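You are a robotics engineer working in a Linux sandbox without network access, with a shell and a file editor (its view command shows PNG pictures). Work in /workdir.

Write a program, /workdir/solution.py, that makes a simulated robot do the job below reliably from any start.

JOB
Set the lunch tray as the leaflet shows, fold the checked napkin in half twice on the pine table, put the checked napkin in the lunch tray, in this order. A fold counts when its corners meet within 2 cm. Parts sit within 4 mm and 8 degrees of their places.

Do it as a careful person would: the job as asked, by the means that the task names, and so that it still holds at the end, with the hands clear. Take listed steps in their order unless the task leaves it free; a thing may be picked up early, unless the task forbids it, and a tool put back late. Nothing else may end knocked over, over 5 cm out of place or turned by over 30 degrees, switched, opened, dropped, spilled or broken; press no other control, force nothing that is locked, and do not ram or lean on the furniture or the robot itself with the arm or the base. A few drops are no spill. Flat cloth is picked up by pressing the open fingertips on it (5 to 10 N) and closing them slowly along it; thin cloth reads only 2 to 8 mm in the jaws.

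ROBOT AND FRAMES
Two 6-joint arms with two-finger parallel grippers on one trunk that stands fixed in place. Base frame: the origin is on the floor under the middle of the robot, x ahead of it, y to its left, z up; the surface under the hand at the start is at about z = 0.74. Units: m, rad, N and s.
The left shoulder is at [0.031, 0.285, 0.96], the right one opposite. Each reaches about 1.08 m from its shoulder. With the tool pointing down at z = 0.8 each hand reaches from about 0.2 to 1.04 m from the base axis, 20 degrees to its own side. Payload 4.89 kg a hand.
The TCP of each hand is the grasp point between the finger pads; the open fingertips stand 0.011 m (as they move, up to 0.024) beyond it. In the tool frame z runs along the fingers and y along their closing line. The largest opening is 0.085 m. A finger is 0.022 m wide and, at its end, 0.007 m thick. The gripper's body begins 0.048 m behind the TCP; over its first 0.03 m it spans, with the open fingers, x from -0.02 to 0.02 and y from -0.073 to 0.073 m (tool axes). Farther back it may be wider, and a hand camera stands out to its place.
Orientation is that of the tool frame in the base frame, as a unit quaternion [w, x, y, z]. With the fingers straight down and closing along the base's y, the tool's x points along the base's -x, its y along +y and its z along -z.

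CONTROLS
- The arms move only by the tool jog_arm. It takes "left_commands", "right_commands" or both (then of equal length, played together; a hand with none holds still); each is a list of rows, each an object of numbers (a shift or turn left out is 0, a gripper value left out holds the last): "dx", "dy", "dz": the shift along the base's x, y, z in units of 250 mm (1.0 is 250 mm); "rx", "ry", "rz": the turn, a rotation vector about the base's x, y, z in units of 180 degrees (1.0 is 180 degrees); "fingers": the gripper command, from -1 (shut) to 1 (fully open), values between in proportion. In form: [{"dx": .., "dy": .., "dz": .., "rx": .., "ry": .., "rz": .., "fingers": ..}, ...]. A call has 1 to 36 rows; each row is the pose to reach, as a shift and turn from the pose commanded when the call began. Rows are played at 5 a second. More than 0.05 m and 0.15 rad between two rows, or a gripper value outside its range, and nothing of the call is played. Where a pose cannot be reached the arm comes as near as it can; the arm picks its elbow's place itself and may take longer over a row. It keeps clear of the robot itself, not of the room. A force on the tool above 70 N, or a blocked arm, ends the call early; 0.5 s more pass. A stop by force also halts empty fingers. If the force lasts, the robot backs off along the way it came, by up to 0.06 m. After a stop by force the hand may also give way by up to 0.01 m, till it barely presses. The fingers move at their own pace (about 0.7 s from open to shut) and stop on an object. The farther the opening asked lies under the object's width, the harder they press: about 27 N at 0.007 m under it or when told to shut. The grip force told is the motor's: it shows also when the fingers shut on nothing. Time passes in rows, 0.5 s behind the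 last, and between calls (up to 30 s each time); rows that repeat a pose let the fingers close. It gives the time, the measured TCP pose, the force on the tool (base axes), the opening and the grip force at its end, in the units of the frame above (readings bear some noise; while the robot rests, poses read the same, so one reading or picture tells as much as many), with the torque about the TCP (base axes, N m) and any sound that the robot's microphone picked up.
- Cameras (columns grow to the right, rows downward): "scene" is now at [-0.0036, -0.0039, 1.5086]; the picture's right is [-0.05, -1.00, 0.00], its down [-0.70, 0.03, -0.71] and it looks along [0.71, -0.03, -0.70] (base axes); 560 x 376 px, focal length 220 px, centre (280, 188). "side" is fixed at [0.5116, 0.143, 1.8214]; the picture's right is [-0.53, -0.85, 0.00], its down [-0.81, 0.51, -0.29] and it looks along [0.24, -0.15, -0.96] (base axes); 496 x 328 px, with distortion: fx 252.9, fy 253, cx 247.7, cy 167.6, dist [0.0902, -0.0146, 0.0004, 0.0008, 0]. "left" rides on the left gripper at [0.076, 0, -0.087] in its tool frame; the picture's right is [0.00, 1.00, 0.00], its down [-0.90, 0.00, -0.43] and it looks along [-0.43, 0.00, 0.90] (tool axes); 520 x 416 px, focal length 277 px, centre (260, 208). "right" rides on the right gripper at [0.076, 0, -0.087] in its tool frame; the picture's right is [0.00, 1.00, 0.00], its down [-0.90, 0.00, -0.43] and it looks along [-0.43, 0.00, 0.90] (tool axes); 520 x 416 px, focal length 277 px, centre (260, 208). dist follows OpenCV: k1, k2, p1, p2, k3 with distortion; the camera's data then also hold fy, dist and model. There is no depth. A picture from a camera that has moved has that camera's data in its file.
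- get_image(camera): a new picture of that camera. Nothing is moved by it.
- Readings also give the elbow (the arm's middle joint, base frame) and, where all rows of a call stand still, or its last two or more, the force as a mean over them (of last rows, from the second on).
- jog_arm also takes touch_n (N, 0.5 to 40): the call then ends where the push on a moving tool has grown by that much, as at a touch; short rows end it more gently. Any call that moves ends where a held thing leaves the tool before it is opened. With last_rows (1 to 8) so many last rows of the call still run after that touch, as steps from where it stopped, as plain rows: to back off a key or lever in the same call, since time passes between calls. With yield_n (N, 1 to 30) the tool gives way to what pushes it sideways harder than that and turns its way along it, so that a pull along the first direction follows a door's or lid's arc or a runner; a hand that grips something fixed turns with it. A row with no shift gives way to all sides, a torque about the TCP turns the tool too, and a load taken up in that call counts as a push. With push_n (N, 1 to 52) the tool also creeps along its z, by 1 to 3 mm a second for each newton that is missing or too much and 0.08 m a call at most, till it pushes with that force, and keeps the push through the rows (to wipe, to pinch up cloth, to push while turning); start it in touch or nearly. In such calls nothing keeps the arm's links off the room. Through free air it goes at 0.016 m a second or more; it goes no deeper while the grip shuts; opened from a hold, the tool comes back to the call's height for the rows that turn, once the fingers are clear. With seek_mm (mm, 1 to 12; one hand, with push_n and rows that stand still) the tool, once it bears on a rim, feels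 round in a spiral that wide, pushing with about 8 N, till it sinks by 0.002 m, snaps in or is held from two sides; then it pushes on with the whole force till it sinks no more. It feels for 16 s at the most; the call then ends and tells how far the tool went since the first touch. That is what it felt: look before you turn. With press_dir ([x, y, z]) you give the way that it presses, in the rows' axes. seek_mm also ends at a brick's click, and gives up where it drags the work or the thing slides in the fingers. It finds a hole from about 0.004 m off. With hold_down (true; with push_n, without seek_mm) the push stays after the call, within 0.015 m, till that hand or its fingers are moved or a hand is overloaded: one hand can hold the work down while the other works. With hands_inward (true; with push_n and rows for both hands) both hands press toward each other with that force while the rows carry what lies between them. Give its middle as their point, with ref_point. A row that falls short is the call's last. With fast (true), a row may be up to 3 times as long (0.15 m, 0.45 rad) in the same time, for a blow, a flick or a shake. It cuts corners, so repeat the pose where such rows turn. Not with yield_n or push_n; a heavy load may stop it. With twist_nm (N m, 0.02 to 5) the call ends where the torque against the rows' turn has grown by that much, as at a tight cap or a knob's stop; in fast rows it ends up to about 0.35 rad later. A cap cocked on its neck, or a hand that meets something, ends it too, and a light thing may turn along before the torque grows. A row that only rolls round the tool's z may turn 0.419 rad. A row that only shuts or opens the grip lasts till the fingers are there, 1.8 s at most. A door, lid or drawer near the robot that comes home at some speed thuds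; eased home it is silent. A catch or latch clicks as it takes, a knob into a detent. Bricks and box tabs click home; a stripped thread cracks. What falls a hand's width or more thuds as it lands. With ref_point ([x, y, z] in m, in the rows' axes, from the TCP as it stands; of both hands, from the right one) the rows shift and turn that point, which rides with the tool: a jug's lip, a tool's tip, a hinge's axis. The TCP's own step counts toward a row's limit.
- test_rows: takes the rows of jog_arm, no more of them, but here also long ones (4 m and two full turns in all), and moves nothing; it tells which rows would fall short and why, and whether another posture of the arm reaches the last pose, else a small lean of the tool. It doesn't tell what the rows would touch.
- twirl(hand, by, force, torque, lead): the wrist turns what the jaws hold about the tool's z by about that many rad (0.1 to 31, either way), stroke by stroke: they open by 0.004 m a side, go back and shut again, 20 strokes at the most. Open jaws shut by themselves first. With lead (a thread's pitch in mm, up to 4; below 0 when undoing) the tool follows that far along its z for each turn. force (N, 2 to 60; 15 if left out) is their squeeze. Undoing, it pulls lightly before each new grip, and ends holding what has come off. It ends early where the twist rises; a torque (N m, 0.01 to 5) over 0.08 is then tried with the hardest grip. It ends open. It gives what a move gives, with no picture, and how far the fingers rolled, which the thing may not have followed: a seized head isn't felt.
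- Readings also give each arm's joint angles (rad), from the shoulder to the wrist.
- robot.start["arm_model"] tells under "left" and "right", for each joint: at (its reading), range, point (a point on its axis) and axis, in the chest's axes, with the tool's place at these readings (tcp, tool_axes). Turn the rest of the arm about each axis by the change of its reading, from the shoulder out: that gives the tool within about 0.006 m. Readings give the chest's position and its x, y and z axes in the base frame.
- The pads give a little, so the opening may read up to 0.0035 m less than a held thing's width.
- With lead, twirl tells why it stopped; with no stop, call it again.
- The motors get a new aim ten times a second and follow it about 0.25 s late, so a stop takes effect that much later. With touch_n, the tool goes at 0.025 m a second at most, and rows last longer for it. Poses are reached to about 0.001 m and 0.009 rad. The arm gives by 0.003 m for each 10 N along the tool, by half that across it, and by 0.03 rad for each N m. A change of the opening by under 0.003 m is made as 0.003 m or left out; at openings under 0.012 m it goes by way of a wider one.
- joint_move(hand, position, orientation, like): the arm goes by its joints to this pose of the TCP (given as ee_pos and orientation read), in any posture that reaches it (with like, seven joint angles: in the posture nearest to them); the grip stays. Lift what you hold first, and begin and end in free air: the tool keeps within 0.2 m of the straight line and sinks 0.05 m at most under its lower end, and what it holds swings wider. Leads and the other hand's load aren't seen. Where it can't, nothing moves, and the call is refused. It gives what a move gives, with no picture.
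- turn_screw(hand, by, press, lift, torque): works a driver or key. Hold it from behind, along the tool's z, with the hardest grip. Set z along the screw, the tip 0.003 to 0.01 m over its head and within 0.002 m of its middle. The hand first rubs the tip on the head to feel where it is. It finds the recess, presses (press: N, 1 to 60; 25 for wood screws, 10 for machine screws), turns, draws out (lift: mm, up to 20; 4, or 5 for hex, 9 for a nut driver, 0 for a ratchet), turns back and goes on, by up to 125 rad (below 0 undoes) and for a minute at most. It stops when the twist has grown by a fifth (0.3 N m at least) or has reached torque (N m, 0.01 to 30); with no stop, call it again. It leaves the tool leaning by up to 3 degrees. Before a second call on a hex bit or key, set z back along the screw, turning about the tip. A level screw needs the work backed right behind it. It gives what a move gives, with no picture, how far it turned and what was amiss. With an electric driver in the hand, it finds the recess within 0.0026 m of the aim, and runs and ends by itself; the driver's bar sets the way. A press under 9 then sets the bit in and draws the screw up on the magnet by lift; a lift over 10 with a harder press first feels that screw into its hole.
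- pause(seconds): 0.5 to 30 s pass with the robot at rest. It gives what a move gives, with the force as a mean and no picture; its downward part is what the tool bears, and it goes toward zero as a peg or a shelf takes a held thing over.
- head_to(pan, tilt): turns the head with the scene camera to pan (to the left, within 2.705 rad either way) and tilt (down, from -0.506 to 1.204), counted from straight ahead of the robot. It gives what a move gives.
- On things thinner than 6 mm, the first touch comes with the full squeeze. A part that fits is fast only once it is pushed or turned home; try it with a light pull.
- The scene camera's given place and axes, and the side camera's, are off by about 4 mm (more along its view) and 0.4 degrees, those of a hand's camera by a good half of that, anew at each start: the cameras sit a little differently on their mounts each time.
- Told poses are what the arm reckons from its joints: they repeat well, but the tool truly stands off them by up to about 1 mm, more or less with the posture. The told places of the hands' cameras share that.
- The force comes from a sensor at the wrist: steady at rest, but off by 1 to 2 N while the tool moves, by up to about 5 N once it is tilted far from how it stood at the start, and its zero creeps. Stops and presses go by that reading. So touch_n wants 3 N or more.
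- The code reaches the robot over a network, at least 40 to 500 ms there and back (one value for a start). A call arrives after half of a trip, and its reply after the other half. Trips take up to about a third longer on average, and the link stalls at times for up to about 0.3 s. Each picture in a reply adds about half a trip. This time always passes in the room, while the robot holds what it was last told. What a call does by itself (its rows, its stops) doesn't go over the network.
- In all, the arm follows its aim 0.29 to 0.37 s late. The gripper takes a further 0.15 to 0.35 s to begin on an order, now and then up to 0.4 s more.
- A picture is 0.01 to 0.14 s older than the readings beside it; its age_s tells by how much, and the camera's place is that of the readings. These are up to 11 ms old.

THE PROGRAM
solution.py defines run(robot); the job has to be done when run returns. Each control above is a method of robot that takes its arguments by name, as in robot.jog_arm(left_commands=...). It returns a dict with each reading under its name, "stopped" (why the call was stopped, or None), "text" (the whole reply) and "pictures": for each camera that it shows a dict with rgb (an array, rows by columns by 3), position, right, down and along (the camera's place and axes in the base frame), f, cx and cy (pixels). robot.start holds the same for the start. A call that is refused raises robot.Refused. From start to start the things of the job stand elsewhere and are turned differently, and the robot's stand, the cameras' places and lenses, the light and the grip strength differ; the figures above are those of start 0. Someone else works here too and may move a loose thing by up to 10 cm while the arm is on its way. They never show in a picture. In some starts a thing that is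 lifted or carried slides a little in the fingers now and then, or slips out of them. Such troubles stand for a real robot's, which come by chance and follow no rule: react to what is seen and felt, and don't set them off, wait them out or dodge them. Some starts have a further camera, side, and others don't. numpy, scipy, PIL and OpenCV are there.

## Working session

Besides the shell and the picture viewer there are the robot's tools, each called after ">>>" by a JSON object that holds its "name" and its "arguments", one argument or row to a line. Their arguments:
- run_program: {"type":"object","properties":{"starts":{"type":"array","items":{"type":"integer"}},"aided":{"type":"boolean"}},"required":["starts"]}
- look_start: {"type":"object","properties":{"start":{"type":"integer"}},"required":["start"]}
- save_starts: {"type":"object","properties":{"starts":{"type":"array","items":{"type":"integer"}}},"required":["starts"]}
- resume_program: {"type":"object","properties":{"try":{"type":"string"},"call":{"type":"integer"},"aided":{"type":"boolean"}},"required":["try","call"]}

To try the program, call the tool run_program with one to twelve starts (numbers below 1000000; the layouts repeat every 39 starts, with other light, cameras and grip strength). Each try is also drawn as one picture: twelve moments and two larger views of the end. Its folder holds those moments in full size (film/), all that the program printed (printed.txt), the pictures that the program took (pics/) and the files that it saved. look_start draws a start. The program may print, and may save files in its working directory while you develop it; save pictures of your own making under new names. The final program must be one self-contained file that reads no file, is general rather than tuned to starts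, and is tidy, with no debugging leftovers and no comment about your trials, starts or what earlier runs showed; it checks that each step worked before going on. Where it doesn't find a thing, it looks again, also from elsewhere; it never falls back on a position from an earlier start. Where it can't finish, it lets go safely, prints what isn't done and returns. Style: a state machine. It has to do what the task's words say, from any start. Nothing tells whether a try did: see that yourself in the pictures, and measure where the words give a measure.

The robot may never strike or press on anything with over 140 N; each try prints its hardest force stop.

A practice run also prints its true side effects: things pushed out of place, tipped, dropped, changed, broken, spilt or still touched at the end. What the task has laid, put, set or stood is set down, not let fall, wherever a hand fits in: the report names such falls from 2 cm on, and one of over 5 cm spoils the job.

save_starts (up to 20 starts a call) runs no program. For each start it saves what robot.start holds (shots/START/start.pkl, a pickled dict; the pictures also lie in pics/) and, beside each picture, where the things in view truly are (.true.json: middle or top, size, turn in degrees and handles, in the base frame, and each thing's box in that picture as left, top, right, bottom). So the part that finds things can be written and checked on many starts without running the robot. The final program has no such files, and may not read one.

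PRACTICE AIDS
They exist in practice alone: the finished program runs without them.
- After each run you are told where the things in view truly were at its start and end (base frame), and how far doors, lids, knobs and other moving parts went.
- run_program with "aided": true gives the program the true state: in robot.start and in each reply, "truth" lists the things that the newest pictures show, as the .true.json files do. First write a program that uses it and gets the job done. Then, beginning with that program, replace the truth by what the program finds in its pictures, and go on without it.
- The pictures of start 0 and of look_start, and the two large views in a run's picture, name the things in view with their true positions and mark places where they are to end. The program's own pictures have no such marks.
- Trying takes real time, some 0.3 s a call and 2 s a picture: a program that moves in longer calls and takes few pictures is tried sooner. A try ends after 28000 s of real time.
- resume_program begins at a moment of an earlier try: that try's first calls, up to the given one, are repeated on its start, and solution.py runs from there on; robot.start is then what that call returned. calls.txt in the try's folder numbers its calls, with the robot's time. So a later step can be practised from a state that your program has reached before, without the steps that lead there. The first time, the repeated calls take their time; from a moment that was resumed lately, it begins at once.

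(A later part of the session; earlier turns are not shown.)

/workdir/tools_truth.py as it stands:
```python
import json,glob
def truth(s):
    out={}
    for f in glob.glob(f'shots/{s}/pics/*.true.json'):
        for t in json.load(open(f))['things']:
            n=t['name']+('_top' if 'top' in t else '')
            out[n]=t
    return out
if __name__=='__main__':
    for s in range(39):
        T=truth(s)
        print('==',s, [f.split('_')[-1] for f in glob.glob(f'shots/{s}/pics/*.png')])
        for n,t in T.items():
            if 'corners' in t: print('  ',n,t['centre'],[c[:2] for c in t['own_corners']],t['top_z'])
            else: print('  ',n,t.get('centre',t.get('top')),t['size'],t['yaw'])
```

View /workdir/tmp/m0.png

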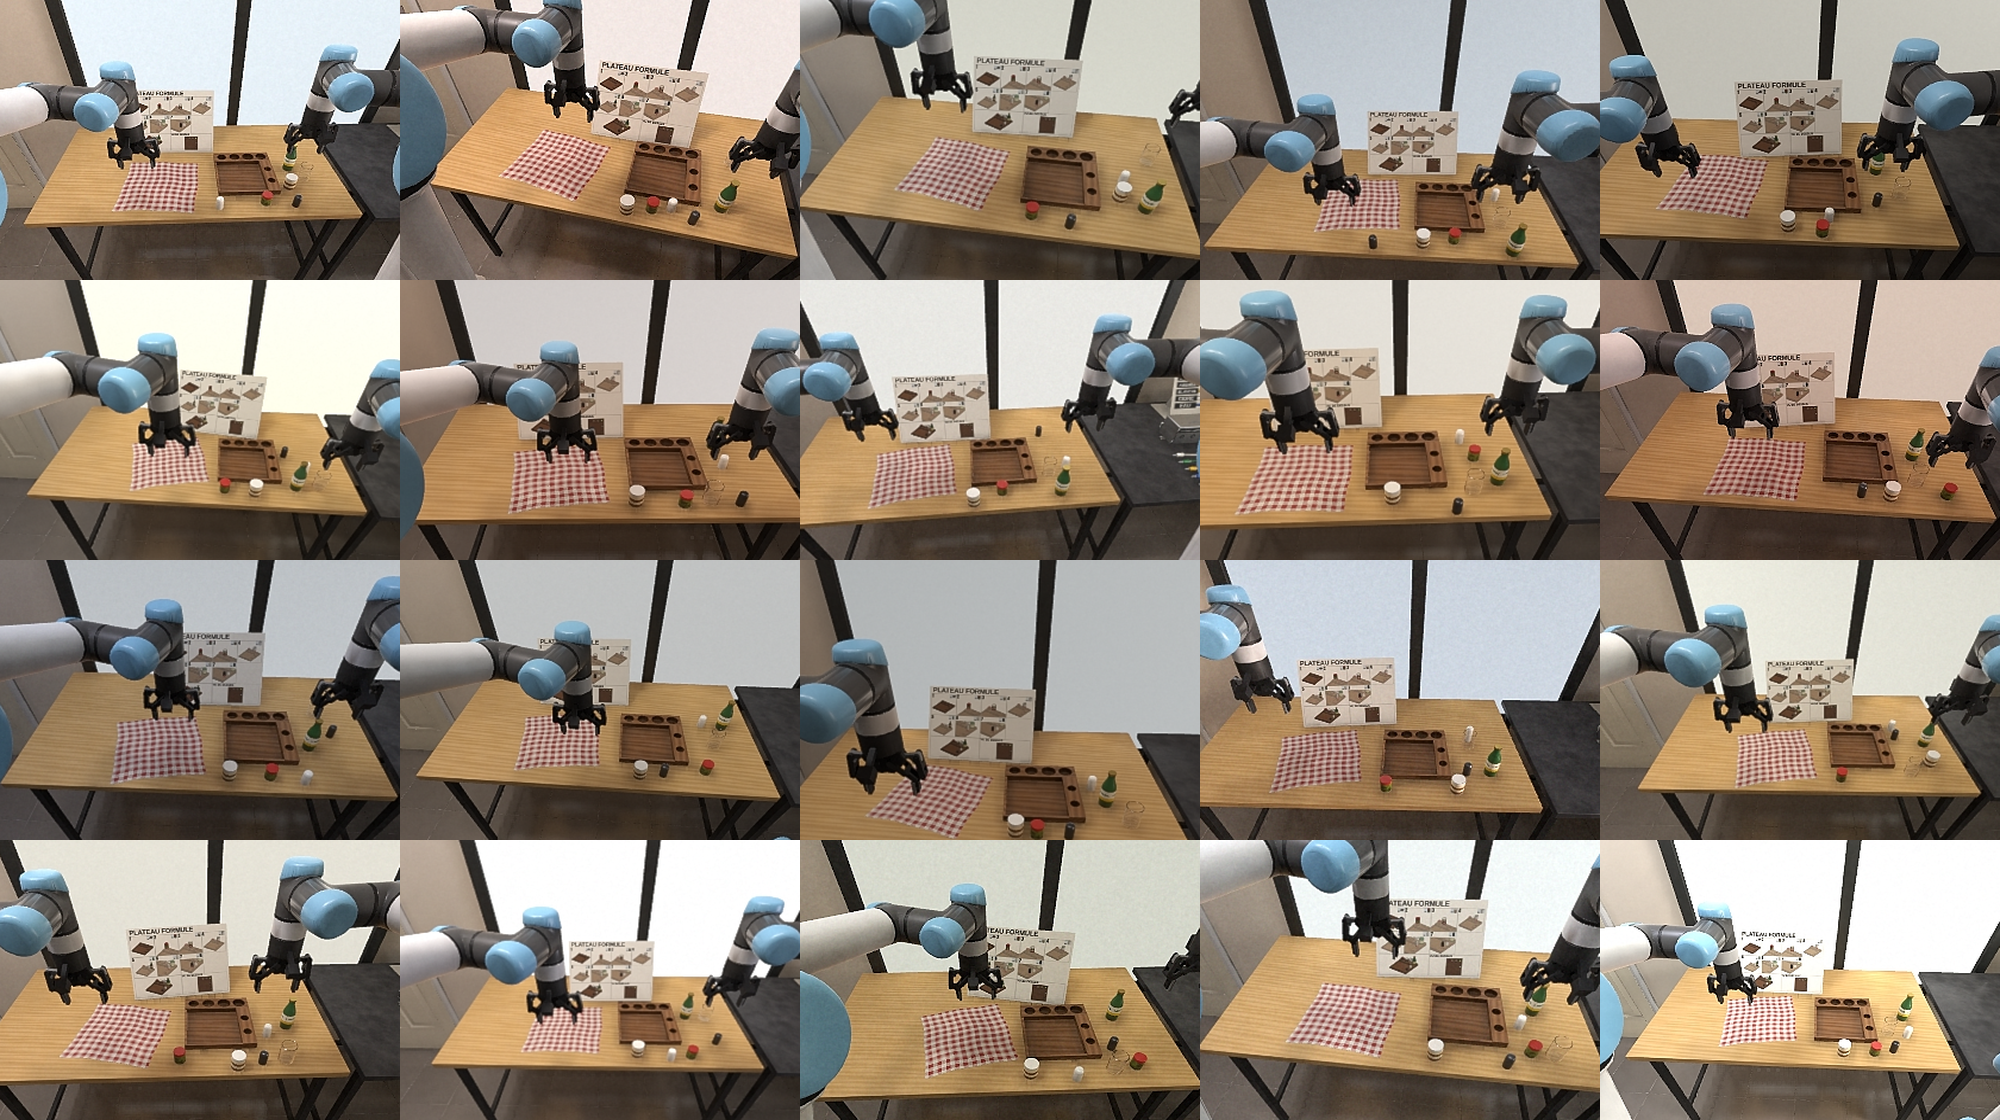

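```bash
cd /workdir; python3 - <<'E'
from tools_truth import truth
import numpy as np, pickle
for s in range(39):
    T=truth(s)
    d=pickle.load(open(f'shots/{s}/start.pkl','rb'))
    tb=T['pine table_top']['top']; tr=T['lunch tray_top']
    n=T['checked napkin']; c=np.array(n['own_corners'])[:,:2]
    e=c[2]-c[1]
    print(s,'table',tb[:2],'tray',np.round(np.array(tr['top'])-tb,3)[:2],tr['yaw'],'nap',np.round(c.mean(0)-tb[:2],3),round(np.degrees(np.arctan2(e[1],e[0]))),np.round(np.linalg.norm(c-np.roll(c,1,0),axis=1),3), len(T), [ (k[0:2],p['rgb'].shape[:2],round(p['f'])) for k,p in d['pictures'].items()][:3])
E
```

```text
0 table [0.992, -0.02] tray [-0.129 -0.203] -90.0 nap [-0.158  0.156] -5 [0.323 0.324 0.323 0.324] 10 [('sc', (376, 560), 220), ('ri', (416, 520), 277), ('le', (416, 520), 277)]
1 table [0.842, 0.18] tray [-0.129 -0.203] -90.0 nap [-0.132  0.194] -11 [0.322 0.323 0.323 0.323] 10 [('sc', (376, 560), 229), ('ri', (416, 520), 277), ('le', (416, 520), 277)]
2 table [0.842, 0.13] tray [-0.129 -0.203] -90.0 nap [-0.109  0.158] -10 [0.323 0.324 0.322 0.323] 10 [('sc', (376, 560), 244), ('ri', (416, 520), 277), ('le', (416, 520), 277)]
3 table [0.942, 0.08] tray [-0.129 -0.203] -90.0 nap [-0.091  0.134] 5 [0.322 0.323 0.323 0.324] 9 [('sc', (376, 560), 232), ('ri', (416, 520), 277), ('le', (416, 520), 277)]
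4 table [0.892, 0.18] tray [-0.129 -0.203] -90.0 nap [-0.102  0.171] -7 [0.323 0.323 0.323 0.323] 10 [('sc', (376, 560), 249), ('ri', (416, 520), 277), ('le', (416, 520), 277)]
5 table [0.992, 0.08] tray [-0.129 -0.203] -90.0 nap [-0.118  0.128] 13 [0.322 0.324 0.322 0.323] 9 [('sc', (376, 560), 219), ('ri', (416, 520), 277), ('le', (416, 520), 277)]
6 table [0.992, -0.02] tray [-0.129 -0.203] -90.0 nap [-0.156  0.154] 7 [0.323 0.323 0.323 0.324] 10 [('sc', (376, 560), 270), ('ri', (416, 520), 277), ('le', (416, 520), 277)]
7 table [0.942, 0.13] tray [-0.129 -0.203] -90.0 nap [-0.129  0.141] 7 [0.323 0.322 0.323 0.322] 10 [('sc', (376, 560), 222), ('ri', (416, 520), 277), ('le', (416, 520), 277)]
8 table [0.942, 0.18] tray [-0.129 -0.203] -90.0 nap [-0.164  0.124] -1 [0.322 0.323 0.322 0.323] 10 [('sc', (376, 560), 275), ('ri', (416, 520), 277), ('le', (416, 520), 277)]
9 table [0.942, 0.08] tray [-0.129 -0.203] -90.0 nap [-0.173  0.146] -2 [0.322 0.322 0.323 0.323] 10 [('sc', (376, 560), 245), ('ri', (416, 520), 277), ('le', (416, 520), 277)]
10 table [0.892, 0.03] tray [-0.129 -0.203] -90.0 nap [-0.16   0.152] 9 [0.322 0.323 0.323 0.324] 10 [('sc', (376, 560), 238), ('ri', (416, 520), 277), ('le', (416, 520), 277)]
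11 table [0.892, 0.08] tray [-0.129 -0.203] -90.0 nap [-0.124  0.158] 7 [0.322 0.323 0.323 0.324] 10 [('sc', (376, 560), 219), ('ri', (416, 520), 277), ('le', (416, 520), 277)]
12 table [0.992, 0.13] tray [-0.129 -0.203] -90.0 nap [-0.121  0.151] -17 [0.324 0.324 0.323 0.324] 9 [('sc', (376, 560), 282), ('ri', (416, 520), 277), ('le', (416, 520), 277)]
13 table [0.942, 0.18] tray [-0.129 -0.203] -90.0 nap [-0.122  0.161] 11 [0.322 0.323 0.323 0.323] 9 [('sc', (376, 560), 237), ('ri', (416, 520), 277), ('le', (416, 520), 277)]
14 table [0.942, -0.02] tray [-0.129 -0.203] -90.0 nap [-0.163  0.146] 9 [0.323 0.323 0.323 0.323] 10 [('sc', (376, 560), 211), ('ri', (416, 520), 277), ('le', (416, 520), 277)]
15 table [0.942, 0.13] tray [-0.129 -0.203] -90.0 nap [-0.133  0.154] -12 [0.322 0.323 0.323 0.323] 10 [('sc', (376, 560), 243), ('ri', (416, 520), 277), ('le', (416, 520), 277)]
16 table [0.992, 0.03] tray [-0.129 -0.203] -90.0 nap [-0.129  0.148] -1 [0.322 0.322 0.323 0.323] 10 [('sc', (376, 560), 214), ('ri', (416, 520), 277), ('le', (416, 520), 277)]
17 table [0.842, -0.02] tray [-0.129 -0.203] -90.0 nap [-0.105  0.121] 12 [0.322 0.323 0.323 0.323] 10 [('sc', (376, 560), 236), ('ri', (416, 520), 277), ('le', (416, 520), 277)]
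18 table [0.842, 0.08] tray [-0.129 -0.203] -90.0 nap [-0.151  0.195] -6 [0.323 0.323 0.323 0.323] 10 [('sc', (376, 560), 244), ('ri', (416, 520), 277), ('le', (416, 520), 277)]
19 table [0.942, 0.08] tray [-0.129 -0.203] -90.0 nap [-0.103  0.158] 8 [0.322 0.323 0.323 0.322] 9 [('sc', (376, 560), 212), ('ri', (416, 520), 277), ('le', (416, 520), 277)]
20 table [0.992, 0.08] tray [-0.129 -0.203] -90.0 nap [-0.159  0.096] 3 [0.322 0.321 0.319 0.324] 9 [('sc', (376, 560), 282), ('ri', (416, 520), 277), ('le', (416, 520), 277)]
21 table [0.942, 0.13] tray [-0.129 -0.203] -90.0 nap [-0.156  0.145] 4 [0.322 0.322 0.323 0.323] 10 [('sc', (376, 560), 234), ('ri', (416, 520), 277), ('le', (416, 520), 277)]
22 table [0.942, 0.18] tray [-0.129 -0.203] -90.0 nap [-0.114  0.183] 7 [0.323 0.323 0.324 0.323] 9 [('sc', (376, 560), 233), ('ri', (416, 520), 277), ('le', (416, 520), 277)]
23 table [0.842, 0.08] tray [-0.129 -0.203] -90.0 nap [-0.147  0.183] 6 [0.323 0.322 0.323 0.323] 10 [('sc', (376, 560), 226), ('ri', (416, 520), 277), ('le', (416, 520), 277)]
24 table [0.842, 0.13] tray [-0.129 -0.203] -90.0 nap [-0.122  0.146] 3 [0.322 0.323 0.322 0.323] 10 [('sc', (376, 560), 274), ('ri', (416, 520), 277), ('le', (416, 520), 277)]
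25 table [0.842, 0.13] tray [-0.129 -0.203] -90.0 nap [-0.145  0.142] -9 [0.323 0.323 0.323 0.323] 10 [('sc', (376, 560), 286), ('ri', (416, 520), 277), ('le', (416, 520), 277)]
26 table [0.942, 0.03] tray [-0.129 -0.203] -90.0 nap [-0.131  0.138] -8 [0.323 0.323 0.323 0.323] 10 [('sc', (376, 560), 285), ('ri', (416, 520), 277), ('le', (416, 520), 277)]
27 table [0.992, 0.08] tray [-0.129 -0.203] -90.0 nap [-0.151  0.157] -1 [0.322 0.323 0.322 0.323] 9 [('sc', (376, 560), 265), ('ri', (416, 520), 277), ('le', (416, 520), 277)]
28 table [0.992, 0.03] tray [-0.129 -0.203] -90.0 nap [-0.147  0.141] 4 [0.323 0.322 0.323 0.322] 9 [('sc', (376, 560), 211), ('ri', (416, 520), 277), ('le', (416, 520), 277)]
29 table [0.942, 0.18] tray [-0.129 -0.203] -90.0 nap [-0.161  0.14 ] -2 [0.322 0.323 0.322 0.323] 11 [('sc', (376, 560), 225), ('ri', (416, 520), 277), ('le', (416, 520), 277)]
30 table [0.892, 0.03] tray [-0.129 -0.203] -90.0 nap [-0.129  0.146] 25 [0.323 0.323 0.323 0.323] 10 [('sc', (376, 560), 289), ('ri', (416, 520), 277), ('le', (416, 520), 277)]
31 table [0.992, 0.08] tray [-0.129 -0.203] -90.0 nap [-0.159  0.19 ] -7 [0.323 0.324 0.322 0.323] 9 [('sc', (376, 560), 211), ('ri', (416, 520), 277), ('le', (416, 520), 277)]
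32 table [0.842, 0.03] tray [-0.129 -0.203] -90.0 nap [-0.134  0.163] -20 [0.323 0.323 0.323 0.324] 11 [('sc', (376, 560), 270), ('ri', (416, 520), 277), ('le', (416, 520), 277)]
33 table [0.892, 0.03] tray [-0.129 -0.203] -90.0 nap [-0.127  0.147] -6 [0.323 0.323 0.323 0.323] 9 [('sc', (376, 560), 235), ('ri', (416, 520), 277), ('le', (416, 520), 277)]
34 table [0.892, 0.13] tray [-0.129 -0.203] -90.0 nap [-0.125  0.136] -16 [0.323 0.323 0.322 0.324] 9 [('sc', (376, 560), 216), ('ri', (416, 520), 277), ('le', (416, 520), 277)]
35 table [0.942, 0.03] tray [-0.129 -0.203] -90.0 nap [-0.119  0.185] -19 [0.323 0.324 0.323 0.323] 9 [('sc', (376, 560), 239), ('ri', (416, 520), 277), ('le', (416, 520), 277)]
36 table [0.942, 0.08] tray [-0.129 -0.203] -90.0 nap [-0.108  0.133] -5 [0.323 0.324 0.323 0.323] 10 [('sc', (376, 560), 258), ('ri', (416, 520), 277), ('le', (416, 520), 277)]
37 table [0.892, 0.03] tray [-0.129 -0.203] -90.0 nap [-0.118  0.131] 5 [0.322 0.323 0.323 0.324] 10 [('sc', (376, 560), 288), ('ri', (416, 520), 277), ('le', (416, 520), 277)]
38 table [0.842, 0.18] tray [-0.129 -0.203] -90.0 nap [-0.157  0.132] 1 [0.322 0.322 0.323 0.323] 10 [('sc', (376, 560), 226), ('ri', (416, 520), 277), ('le', (416, 520), 277)]
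```

```bash
cd /workdir; python3 - <<'E'
from tools_truth import truth
import numpy as np, pickle
for s in (29,32): print([ (k,v) for k,v in truth(s).items()][-3:])
from PIL import Image
W=Image.new('RGB',(1800,1200))
for i,s in enumerate([2,4,13,15,24,25]):
    d=pickle.load(open(f'shots/{s}/start.pkl','rb')); p=d['pictures']['scene']
    tb=np.array(truth(s)['pine table_top']['top'])
    X=tb+[0.1,-0.04,0.14]-p['position']
    u=p['cx']+p['f']*X@p['right']/(X@p['along']); v=p['cy']+p['f']*X@p['down']/(X@p['along'])
    im=Image.fromarray(p['rgb']).crop((u-65,v-65,u+65,v+65)).resize((600,600),Image.BICUBIC)
    W.paste(im,((i%3)*600,(i//3)*600))
W.save('tmp/a.png')
for s in range(39):
    d=pickle.load(open(f'shots/{s}/start.pkl','rb'))
    print(s,list(d['pictures']),d['left_ee_pos'],d['right_ee_pos'],d['head pan, tilt'],d['chest position'], d['pictures']['left']['f'],d['pictures']['right']['f'])
E
```

```text
[('lunch tray_top', {'name': 'lunch tray', 'top': [0.813, -0.023, 0.746], 'size': [0.2, 0.2], 'yaw': -90.0}), ('red connector', {'name': 'red connector', 'centre': [0.627, -0.834, 0.748], 'size': [0.016, 0.016, 0.053], 'yaw': -3.0, 'tilt': 90, 'foot_top_z': [0.74, 0.756]}), ('blue connector', {'name': 'blue connector', 'centre': [0.673, -0.834, 0.748], 'size': [0.016, 0.016, 0.053], 'yaw': -3.0, 'tilt': 90, 'foot_top_z': [0.74, 0.756]})]
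[('lunch tray_top', {'name': 'lunch tray', 'top': [0.713, -0.173, 0.746], 'size': [0.2, 0.2], 'yaw': -90.0}), ('lunch tray', {'name': 'lunch tray', 'centre': [0.744, -0.195, 0.754], 'size': [0.26, 0.278, 0.028], 'yaw': -90.0, 'tilt': 0, 'foot_top_z': [0.74, 0.768], 'box': [0, 106, 61, 275]}), ('leaflet', {'name': 'leaflet', 'centre': [1.018, 0.03, 0.873], 'size': [0.42, 0.193, 0.265], 'yaw': -90.0, 'tilt': 0, 'foot_top_z': [0.74, 1.005], 'box': [0, 284, 270, 416]})]
0 ['scene', 'right', 'left', 'side'] [0.6318, 0.1608, 1.0149] [0.6533, -0.3587, 1.0428] [-0.047, 0.78] [0.0, 0.0001, 0.9599] 276.8 276.8
1 ['scene', 'right', 'left', 'side'] [0.6042, 0.248, 1.0512] [0.5485, -0.2443, 1.0002] [0.241, 0.892] [0.0, 0.0001, 0.9601] 276.8 276.8
2 ['scene', 'right', 'left', 'side'] [0.6224, 0.2472, 1.0882] [0.7013, -0.3961, 1.043] [0.157, 0.864] [0.0, 0.0002, 0.96] 276.8 276.8
3 ['scene', 'right', 'left', 'side'] [0.5561, 0.2114, 1.0092] [0.5187, -0.2122, 1.0778] [0.058, 0.696] [0.0001, -0.0002, 0.9598] 276.8 276.8
4 ['scene', 'right', 'left', 'side'] [0.5623, 0.3537, 0.9954] [0.5692, -0.184, 1.0314] [0.037, 0.805] [0.0, 0.0002, 0.9602] 276.8 276.8
5 ['scene', 'right', 'left', 'side'] [0.5461, 0.1269, 1.0615] [0.5793, -0.3641, 1.0095] [0.065, 0.768] [-0.0001, -0.0, 0.9599] 276.8 276.8
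6 ['scene', 'right', 'left', 'side'] [0.6382, 0.0688, 0.9837] [0.6079, -0.3385, 1.018] [-0.016, 0.735] [-0.0002, 0.0001, 0.96] 276.8 276.8
7 ['scene', 'right', 'left', 'side'] [0.6961, 0.3056, 1.017] [0.6256, -0.3168, 1.0602] [-0.105, 0.778] [-0.0001, -0.0, 0.9601] 276.8 276.8
8 ['scene', 'right', 'left', 'side'] [0.5317, 0.1765, 1.0679] [0.6257, -0.2841, 1.0313] [-0.033, 0.775] [0.0, 0.0, 0.96] 276.8 276.8
9 ['scene', 'right', 'left', 'side'] [0.5776, 0.1806, 1.0479] [0.5714, -0.3363, 0.9846] [0.077, 0.799] [0.0, 0.0001, 0.96] 276.8 276.8
10 ['scene', 'right', 'left', 'side'] [0.5993, 0.0932, 1.0007] [0.5566, -0.3187, 1.0592] [0.038, 0.827] [0.0001, -0.0001, 0.96] 276.8 276.8
11 ['scene', 'right', 'left', 'side'] [0.5506, 0.1045, 0.9965] [0.3615, -0.6556, 1.0662] [0.086, 0.829] [-0.0001, 0.0002, 0.9602] 276.8 276.8
12 ['scene', 'right', 'left', 'side'] [0.5038, 0.2461, 1.0888] [0.394, -0.6214, 1.0129] [0.047, 0.607] [-0.0002, 0.0, 0.9599] 276.8 276.8
13 ['scene', 'right', 'left', 'side'] [0.6465, 0.3668, 1.089] [0.3931, -0.6009, 1.0733] [0.01, 0.747] [0.0001, 0.0001, 0.96] 276.8 276.8
14 ['scene', 'right', 'left', 'side'] [0.5387, 0.1549, 1.0816] [0.6357, -0.4481, 1.042] [0.012, 0.773] [0.0001, -0.0, 0.96] 276.8 276.8
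15 ['scene', 'right', 'left', 'side'] [0.5935, 0.2717, 1.0648] [0.6102, -0.2127, 1.0785] [-0.031, 0.771] [0.0002, -0.0001, 0.9601] 276.8 276.8
16 ['scene', 'right', 'left', 'side'] [0.5445, 0.1328, 1.0529] [0.6372, -0.3633, 1.0527] [0.019, 0.752] [-0.0001, 0.0, 0.96] 276.8 276.8
17 ['scene', 'right', 'left', 'side'] [0.6451, 0.0411, 1.0086] [0.5868, -0.5088, 1.0713] [-0.035, 0.799] [-0.0001, -0.0, 0.9599] 276.8 276.8
18 ['scene', 'right', 'left', 'side'] [0.5962, 0.1378, 1.0872] [0.4963, -0.2608, 1.07] [0.108, 0.876] [0.0, -0.0003, 0.96] 276.8 276.8
19 ['scene', 'right', 'left', 'side'] [0.6247, 0.2453, 1.014] [0.3591, -0.6503, 1.0411] [0.051, 0.787] [-0.0, -0.0, 0.96] 276.8 276.8
20 ['scene', 'right', 'left', 'side'] [0.5789, 0.2211, 1.0425] [0.5658, -0.3531, 0.9932] [0.075, 0.745] [0.0001, 0.0, 0.9598] 276.8 276.8
21 ['scene', 'right', 'left', 'side'] [0.603, 0.2665, 1.0436] [0.6409, -0.2192, 1.0791] [-0.019, 0.777] [-0.0001, -0.0003, 0.9601] 276.8 276.8
22 ['scene', 'right', 'left', 'side'] [0.552, 0.2805, 1.0742] [0.5059, -0.2419, 1.0724] [0.044, 0.782] [0.0002, 0.0001, 0.9601] 276.8 276.8
23 ['scene', 'right', 'left', 'side'] [0.6101, 0.1101, 1.0765] [0.6024, -0.4441, 1.0653] [0.131, 0.871] [0.0001, 0.0, 0.9601] 276.8 276.8
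24 ['scene', 'right', 'left', 'side'] [0.588, 0.3226, 1.0737] [0.6152, -0.3126, 1.0318] [0.155, 0.864] [0.0, -0.0001, 0.9599] 276.8 276.8
25 ['scene', 'right', 'left', 'side'] [0.5374, 0.16, 1.0278] [0.5376, -0.2763, 1.0044] [0.148, 0.85] [-0.0001, -0.0, 0.96] 276.8 276.8
26 ['scene', 'right', 'left', 'side'] [0.5544, 0.0827, 1.0831] [0.5488, -0.3433, 1.0007] [0.026, 0.763] [-0.0, -0.0001, 0.96] 276.8 276.8
27 ['scene', 'right', 'left', 'side'] [0.5454, 0.2409, 1.058] [0.3754, -0.6338, 1.0174] [0.08, 0.744] [-0.0001, 0.0, 0.9598] 276.8 276.8
28 ['scene', 'right', 'left', 'side'] [0.6573, 0.1118, 0.9933] [0.5254, -0.3743, 0.997] [0.03, 0.74] [-0.0001, 0.0001, 0.96] 276.8 276.8
29 ['scene', 'right', 'left', 'side'] [0.6459, 0.3246, 1.0896] [0.397, -0.6032, 0.9929] [-0.005, 0.763] [-0.0, 0.0001, 0.96] 276.8 276.8
30 ['scene', 'right', 'left', 'side'] [0.5504, 0.1067, 1.0513] [0.5353, -0.3565, 1.0073] [0.021, 0.801] [0.0, 0.0, 0.9599] 276.8 276.8
31 ['scene', 'right', 'left', 'side'] [0.615, 0.1462, 1.0425] [0.5172, -0.2915, 1.0626] [0.197, 0.642] [-0.0, 0.0, 0.9599] 276.8 276.8
32 ['scene', 'right', 'left', 'side'] [0.7099, 0.2324, 0.9857] [0.5606, -0.3515, 1.0086] [0.021, 0.831] [-0.0001, 0.0001, 0.9601] 276.8 276.8
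33 ['scene', 'right', 'left', 'side'] [0.586, 0.1008, 1.0385] [0.5992, -0.4618, 1.0829] [0.056, 0.792] [0.0001, -0.0, 0.96] 276.8 276.8
34 ['scene', 'right', 'left', 'side'] [0.6137, 0.2145, 1.0058] [0.5422, -0.2864, 1.0852] [0.185, 0.848] [-0.0001, -0.0001, 0.9599] 276.8 276.8
35 ['scene', 'right', 'left', 'side'] [0.6472, 0.212, 1.0047] [0.3606, -0.6713, 0.9878] [0.049, 0.768] [-0.0001, 0.0, 0.9599] 276.8 276.8
36 ['scene', 'right', 'left', 'side'] [0.6583, 0.2167, 1.0255] [0.7048, -0.3107, 1.0051] [0.094, 0.794] [-0.0001, -0.0001, 0.96] 276.8 276.8
37 ['scene', 'right', 'left', 'side'] [0.5897, 0.126, 0.9874] [0.5771, -0.406, 1.0611] [0.031, 0.808] [0.0, -0.0001, 0.96] 276.8 276.8
38 ['scene', 'right', 'left', 'side'] [0.5909, 0.2677, 1.0172] [0.6252, -0.2351, 1.0594] [0.195, 0.85] [-0.0002, -0.0001, 0.9599] 276.8 276.8
```

View /workdir/tmp/a.png

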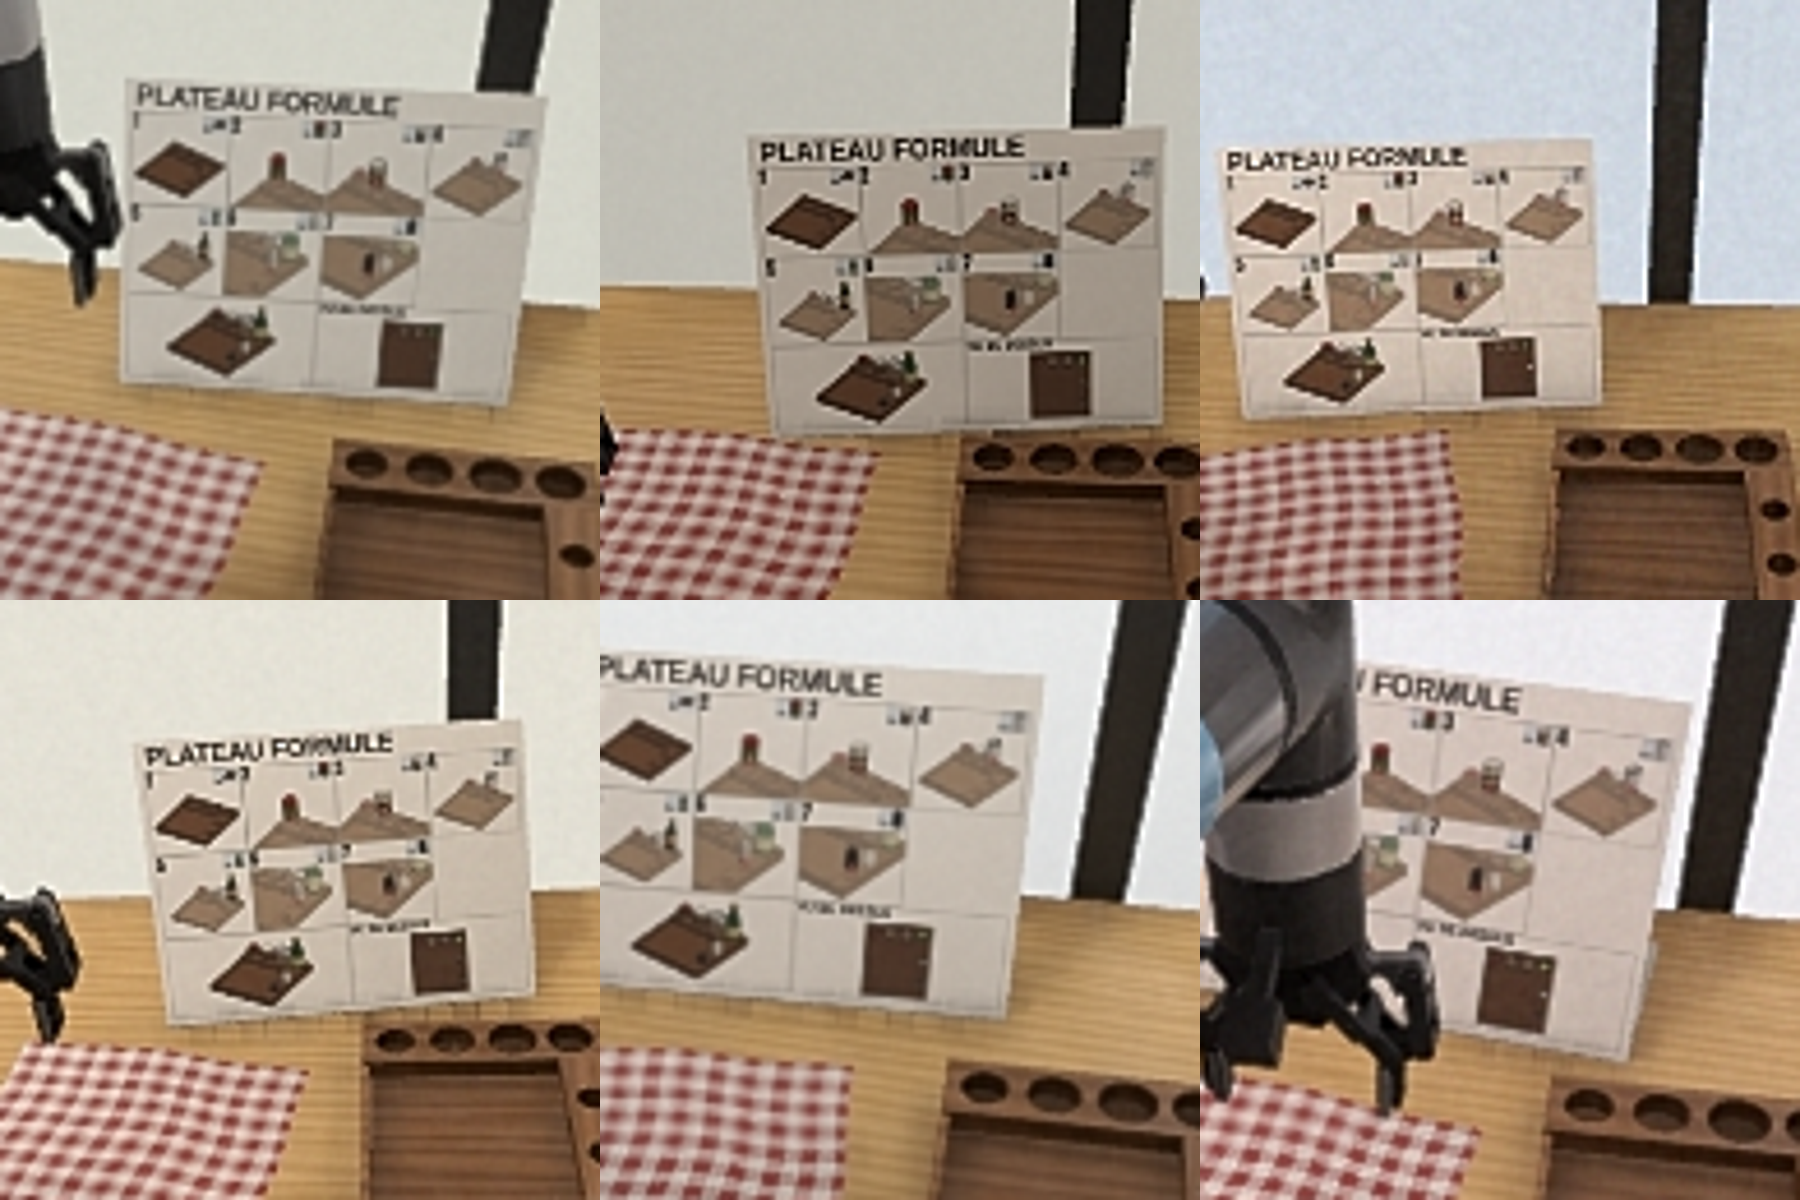

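```bash
cd /workdir; mkdir -p dev; cat > dev/base0.py <<'E'
import numpy as np, time, json
from scipy.spatial.transform import Rotation as Rot
DOWN=np.diag([-1.,1,-1])
def quat2R(q): return Rot.from_quat([q[1],q[2],q[3],q[0]]).as_matrix()
def Rz(a): return Rot.from_rotvec([0,0,a]).as_matrix()
def Ry(a): return Rot.from_rotvec([0,a,0]).as_matrix()
def tool(yaw=0,tilt=0): return Rz(yaw)@Ry(-tilt)@DOWN
class Bot:
    def __init__(s,robot):
        s.r=robot; s.last=robot.start; s.truth={}; s.upd(robot.start)
    def upd(s,rep):
        if 'left_ee_pos' in rep: s.last=rep
        for t in rep.get('truth',[]) or []:
            s.truth[t['name']+('_top' if 'top' in t else '')]=t
        return rep
    def pose(s,h): return np.array(s.last[h+'_ee_pos']),quat2R(s.last[h+'_orientation'])
    def move(s,h,p=None,R=None,f=None,step=0.04,**kw):
        p0,R0=s.pose(h)
        p=p0 if p is None else np.array(p,float); R=R0 if R is None else R
        rv=Rot.from_matrix(R@R0.T).as_rotvec(); d=p-p0
        n=int(max(1,np.ceil(np.linalg.norm(d)/step),np.ceil(np.linalg.norm(rv)/0.13)))
        rows=[]
        for i in range(1,n+1):
            a=i/n
            row=dict(zip(('dx','dy','dz'),map(float,d*a/0.25))); row.update(zip(('rx','ry','rz'),map(float,rv*a/np.pi)))
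            if f is not None: row['fingers']=f
            rows.append(row)
        t=time.time()
        rep=s.upd(s.r.jog_arm(**{h+'_commands':rows},**kw))
        print('move',h,np.round(p,4),'->',rep[h+'_ee_pos'],rep['stopped'],'t',rep['t'],'F',rep[h+'_wrist_force'],'gap',rep[h+'_finger_gap'],'wall %.1f'%(time.time()-t),list(rep.get('pictures',{})))
        return rep
    def img(s,c):
        t=time.time()
        rep=s.upd(s.r.get_image(camera=c))
        print('img',c,'wall %.1f'%(time.time()-t))
        return rep['pictures'][c]
E
cat dev/base0.py > solution.py; cat >> solution.py <<'E'
def run(robot):
    b=Bot(robot)
    print(b.truth)
    tb=np.array(b.truth['pine table_top']['top'])
    r=b.move('right',tb+[-0.12,-0.225,0.22],tool(0,0.0)); print(r['text']); print(r.keys())
    b.img('right')
    b.move('right',tb+[-0.10,-0.225,0.14],tool(0,-0.2))
    r=robot.get_image(camera='right'); print(r['text']); print(r.keys()); print(r.get('truth'))
    b.move('right',[0.5,-0.45,1.05],tool(0,0))
    for y,z in ((0,0.2),(0.1,0.25),(-0.1,0.25),(-0.08,0.13),(0.08,0.13)):
        b.move('left',tb+[0.0,y,z],tool(0,0.8))
        b.img('left')
    print(b.truth)
E
```

```text
(no output)
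```

>>> {"name": "run_program", "arguments": {
  "starts": [1],
  "aided": true
}}

```text
start 1: the program ran to its end; ended at 19 s after 15 calls; force stops 0; side effects: none; picture: runs/004_start1/film.png
truly, at the start (base frame, m): olive jar middle [0.554, -0.02, 0.766], turned -29.0 degrees; tiramisu jar middle [0.531, 0.063, 0.771], turned 170.0 degrees; small glass middle [0.855, -0.295, 0.777], turned 55.0 degrees; lemonade bottle middle [0.617, -0.249, 0.809], turned 132.0 degrees; salt cellar middle [0.57, -0.083, 0.768], turned 156.0 degrees; pepper pot middle [0.534, -0.156, 0.768], turned 136.0 degrees; checked napkin middle [0.714, 0.37, 0.74], its own corners [[0.578, 0.563, 0.741], [0.525, 0.244, 0.741], [0.843, 0.185, 0.741], [0.895, 0.504, 0.741]], 100% lying open; pine table top [0.842, 0.18, 0.74], turned -90.0 degrees; lunch tray top [0.713, -0.023, 0.746], turned -90.0 degrees; lunch tray middle [0.744, -0.045, 0.754], turned -90.0 degrees
truly, at the end (base frame, m): olive jar middle [0.554, -0.02, 0.766], turned -29.0 degrees; tiramisu jar middle [0.531, 0.063, 0.771], turned 170.0 degrees; small glass middle [0.855, -0.295, 0.777], turned 55.0 degrees; lemonade bottle middle [0.617, -0.249, 0.809], turned 132.0 degrees; salt cellar middle [0.57, -0.083, 0.768], turned 156.0 degrees; pepper pot middle [0.534, -0.156, 0.768], turned 136.0 degrees; checked napkin middle [0.714, 0.37, 0.74], its own corners [[0.578, 0.563, 0.741], [0.525, 0.244, 0.741], [0.843, 0.185, 0.741], [0.895, 0.504, 0.741]], 100% lying open; pine table top [0.842, 0.18, 0.74], turned -90.0 degrees; lunch tray top [0.713, -0.023, 0.746], turned -90.0 degrees; leaflet middle [1.001, 0.078, 0.873], turned -92.0 degrees; lunch tray middle [0.744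, -0.045, 0.754], turned -90.0 degrees
ne t 8.1 F [-0.1, 0.8, -0.6] gap 0.0853 wall 4.9 []
move left [0.842 0.18  0.94 ] -> [0.8412, 0.1803, 0.9403] None t 10.4 F [-0.8, 1.3, -0.5] gap 0.0853 wall 3.6 []
img left wall 1.1
move left [0.842 0.28  0.99 ] -> [0.8424, 0.2795, 0.9897] None t 12.2 F [-0.6, 0.8, -0.7] gap 0.0853 wall 1.8 []
img left wall 1.0
move left [0.842 0.08  0.99 ] -> [0.8421, 0.0798, 0.9898] None t 14.5 F [-1.7, 1.0, 0.4] gap 0.0853 wall 2.8 []
img left wall 1.4
move left [0.842 0.1   0.87 ] -> [0.8422, 0.1004, 0.8703] None t 16.6 F [-0.6, 0.8, -0.4] gap 0.0853 wall 1.7 []
img left wall 1.0
move left [0.842 0.26  0.87 ] -> [0.8417, 0.2601, 0.8696] None t 18.6 F [-0.7, 0.7, -0.6] gap 0.0853 wall 1.7 []
img left wall 1.1
{'olive jar': {'name': 'olive jar', 'centre': [0.554, -0.02, 0.766], 'size': [0.041, 0.041, 0.052], 'yaw': -29.0, 'tilt': 0, 'foot_top_z': [0.74, 0.792]}, 'tiramisu jar': {'name': 'tiramisu jar', 'centre': [0.531, 0.063, 0.771], 'size': [0.047, 0.047, 0.062], 'yaw': 170.0, 'tilt': 0, 'foot_top_z': [0.74, 0.802]}, 'small glass': {'name': 'small glass', 'centre': [0.855, -0.295, 0.777], 'size': [0.052, 0.052, 0.075], 'yaw': 55.0, 'tilt': 0, 'foot_top_z': [0.74, 0.815]}, 'lemonade bottle': {'name': 'lemonade bottle', 'centre': [0.617, -0.249, 0.809], 'size': [0.048, 0.048, 0.138], 'yaw': 132.0, 'tilt': 0, 'foot_top_z': [0.74, 0.878]}, 'salt cellar': {'name': 'salt cellar', 'centre': [0.57, -0.083, 0.768], 'size': [0.03, 0.03, 0.056], 'yaw': 156.0, 'tilt': 0, 'foot_top_z': [0.74, 0.796]}, 'pepper pot': {'name': 'pepper pot', 'centre': [0.534, -0.156, 0.768], 'size': [0.03, 0.03, 0.056], 'yaw': 136.0, 'tilt': 0, 'foot_top_z': [0.74, 0.796]}, 'checked napkin': {'name': 'checked napkin', 'centre': [0.714, 0.37, 0.74], 'corners': [[0.525, 0.244, 0.741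], [0.843, 0.185, 0.741], [0.895, 0.504, 0.741], [0.578, 0.563, 0.741]], 'top_z': 0.743, 'own_corners': [[0.578, 0.563, 0.741], [0.525, 0.244, 0.741], [0.843, 0.185, 0.741], [0.895, 0.504, 0.741]], 'lies_open': 1.0}, 'pine table_top': {'name': 'pine table', 'top': [0.842, 0.18, 0.74], 'size': [1.29, 0.71], 'yaw': -90.0}, 'lunch tray_top': {'name': 'lunch tray', 'top': [0.713, -0.023, 0.746], 'size': [0.2, 0.2], 'yaw': -90.0}, 'lunch tray': {'name': 'lunch tray', 'centre': [0.744, -0.045, 0.754], 'size': [0.26, 0.278, 0.028], 'yaw': -90.0, 'tilt': 0, 'foot_top_z': [0.74, 0.768]}, 'leaflet': {'name': 'leaflet', 'centre': [1.001, 0.078, 0.873], 'size': [0.42, 0.193, 0.265], 'yaw': -92.0, 'tilt': 0, 'foot_top_z': [0.74, 1.005]}}
```

```bash
cd /workdir; ls -R runs/004_start1; head -c 5000 runs/004_start1/printed.txt | tail -c 3600; cat > dev/mont.py <<'E'
import sys
from PIL import Image
def mont(files,out,cols=3,scale=1.0,crop=None):
    ims=[Image.open(f).convert('RGB') for f in files]
    if crop: ims=[i.crop(crop) for i in ims]
    w=int(max(i.size[0] for i in ims)*scale); h=int(max(i.size[1] for i in ims)*scale)
    W=Image.new('RGB',(w*min(cols,len(ims)),h*((len(ims)+cols-1)//cols)))
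    for k,i in enumerate(ims):
        W.paste(i.resize((int(i.size[0]*scale),int(i.size[1]*scale)),Image.BICUBIC),((k%cols)*w,(k//cols)*h))
    W.save(out)
if __name__=='__main__':
    mont(sys.argv[4:],sys.argv[1],int(sys.argv[2]),float(sys.argv[3]))
E
python3 - <<'E'
import glob
from PIL import Image
f=sorted(glob.glob('/workdir/runs/004_start1/pics/*left.png'))[-5:]
W=Image.new('RGB',(1560*1,1248))
for k,i in enumerate([0,2,3,4]):
    W.paste(Image.open(f[i]).rotate(180).resize((780,624),Image.BICUBIC),((k%2)*780,(k//2)*624))
W.save('/workdir/tmp/a.png')
E
```

```text
runs/004_start1:
calls.txt
film
film.png
pics
printed.txt
solution.py

runs/004_start1/film:
00_0s.png
01_0s.png
02_8s.png
03_8s.png
04_8s.png
05_8s.png
06_14s.png
07_14s.png
08_14s.png
09_14s.png
10_19s.png
11_19s.png

runs/004_start1/pics:
000_left.json
000_left.png
000_right.json
000_right.png
000_scene.json
000_scene.png
000_side.json
000_side.png
002_right.json
002_right.png
004_right.json
004_right.png
008_left.json
008_left.png
010_left.json
010_left.png
013_left.json
013_left.png
015_left.json
015_left.png
017_left.json
017_left.png
{'name': 'lunch tray', 'top': [0.713, -0.023, 0.746], 'size': [0.2, 0.2], 'yaw': -90.0}, 'lunch tray': {'name': 'lunch tray', 'centre': [0.744, -0.045, 0.754], 'size': [0.26, 0.278, 0.028], 'yaw': -90.0, 'tilt': 0, 'foot_top_z': [0.74, 0.768]}}
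move right [ 0.722 -0.045  0.96 ] -> [0.7218, -0.0442, 0.96] None t 2.4 F [-0.1, -0.3, -0.4] gap 0.0853 wall 3.7 []
t: 2.4
left_ee_pos: [0.6042, 0.2481, 1.0512]
left_orientation: [0.0, -0.001, 1.0, 0.0]
left_wrist_force: [-0.2, 0.2, -0.4]
left_torque: [-0.03, -0.02, 0.01]
left_finger_gap: 0.0853
left_grip_force: 0.1
left_joint angles: [0.07, 0.171, 0.0, 1.621, 1.791, 1.571, 0.07]
left_elbow: [0.131, 0.4082, 1.379]
right_ee_pos: [0.7218, -0.0442, 0.96]
right_orientation: [0.0, 0.0, 1.0, -0.001]
right_wrist_force: [-0.1, -0.3, -0.4]
right_torque: [0.04, -0.01, 0.0]
right_finger_gap: 0.0853
right_grip_force: 0.2
right_joint angles: [0.339, 0.681, 0.0, 1.119, 1.798, 1.573, 0.34]
right_elbow: [0.3101, -0.3239, 1.2898]
right joints allow a turn about the tool's z of: [2.618, -3.316]
chest position: [0.0, 0.0001, 0.9601]
chest axes: [[1.0, 0.0001, 0.0], [-0.0001, 1.0, 0.0001], [0.0, -0.0001, 1.0]]
head pan, tilt: [0.241, 0.892]
dict_keys(['stopped', 'text', 't', 'left_ee_pos', 'left_orientation', 'left_wrist_force', 'left_torque', 'left_finger_gap', 'left_grip_force', 'left_joint angles', 'left_elbow', 'right_ee_pos', 'right_orientation', 'right_wrist_force', 'right_torque', 'right_finger_gap', 'right_grip_force', 'right_joint angles', 'right_elbow', "right joints allow a turn about the tool's z of", 'chest position', 'chest axes', 'head pan, tilt', 'truth', 'pictures'])
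img right wall 1.5
move right [ 0.742 -0.045  0.88 ] -> [0.7419, -0.0457, 0.8804] None t 4.3 F [0.2, -0.1, 0.4] gap 0.0853 wall 2.6 []
taken
dict_keys(['stopped', 'text', 'taken', 'truth', 'pictures'])
[{'name': 'olive jar', 'centre': [0.554, -0.02, 0.766], 'size': [0.041, 0.041, 0.052], 'yaw': -29.0, 'tilt': 0, 'foot_top_z': [0.74, 0.792]}, {'name': 'tiramisu jar', 'centre': [0.531, 0.063, 0.771], 'size': [0.047, 0.047, 0.062], 'yaw': 170.0, 'tilt': 0, 'foot_top_z': [0.74, 0.802]}, {'name': 'small glass', 'centre': [0.855, -0.295, 0.777], 'size': [0.052, 0.052, 0.075], 'yaw': 55.0, 'tilt': 0, 'foot_top_z': [0.74, 0.815]}, {'name': 'lemonade bottle', 'centre': [0.617, -0.249, 0.809], 'size': [0.048, 0.048, 0.138], 'yaw': 132.0, 'tilt': 0, 'foot_top_z': [0.74, 0.878]}, {'name': 'salt cellar', 'centre': [0.57, -0.083, 0.768], 'size': [0.03, 0.03, 0.056], 'yaw': 156.0, 'tilt': 0, 'foot_top_z': [0.74, 0.796]}, {'name': 'pepper pot', 'centre': [0.534, -0.156, 0.768], 'size': [0.03, 0.03, 0.056], 'yaw': 136.0, 'tilt': 0, 'foot_top_z': [0.74, 0.796]}, {'name': 'checked napkin', 'centre': [0.714, 0.37, 0.74], 'corners': [[0.525, 0.244, 0.741], [0.843, 0.185, 0.741], [0.895, 0.504, 0.741], [0.578, 0.563, 0.741]], 'top_z': 0.743, 'own_corners': [[0.578, 0.563, 0.741], [0.525, 0.244, 0.741], [0.843, 0.185, 0.741], [0.895, 0.504, 0.741]], 'lies_open': 1.0}, {'name': 'pine table', 'top': [0.842, 0.18, 0.74], 'size': [1.29, 0.71], 'yaw': -90.0}, {'name': 'lunch tray', 'top': [0.713, -0.023, 0.746], 'size': [0.2, 0.2], 'yaw': -90.0}, {'name': 'lunch tray', 'centre': [0.744, -0.045, 0.754], 'size': [0.26, 0.278, 0.028], 'yaw': -90.0, 'tilt': 0, 'foot_top_z': [0.74, 0.768]}, {'name': 'leaflet', 'centre': [1.001, 0.078, 0.873], 'size': [0.42, 0.193, 0.265], 'yaw': -92.0, 'tilt': 0, 'foot_top_z':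 [0.74, 1.005]}]
move right [ 0.5  -0.45  1.05] -> [0.5, -0.4502, 1.0493] None t 8.1 F [-0.1, 0.8, -0.6] gap 0.0853 wall 4.9 []
move left [0.842 0.18  0.94 ] ->
```

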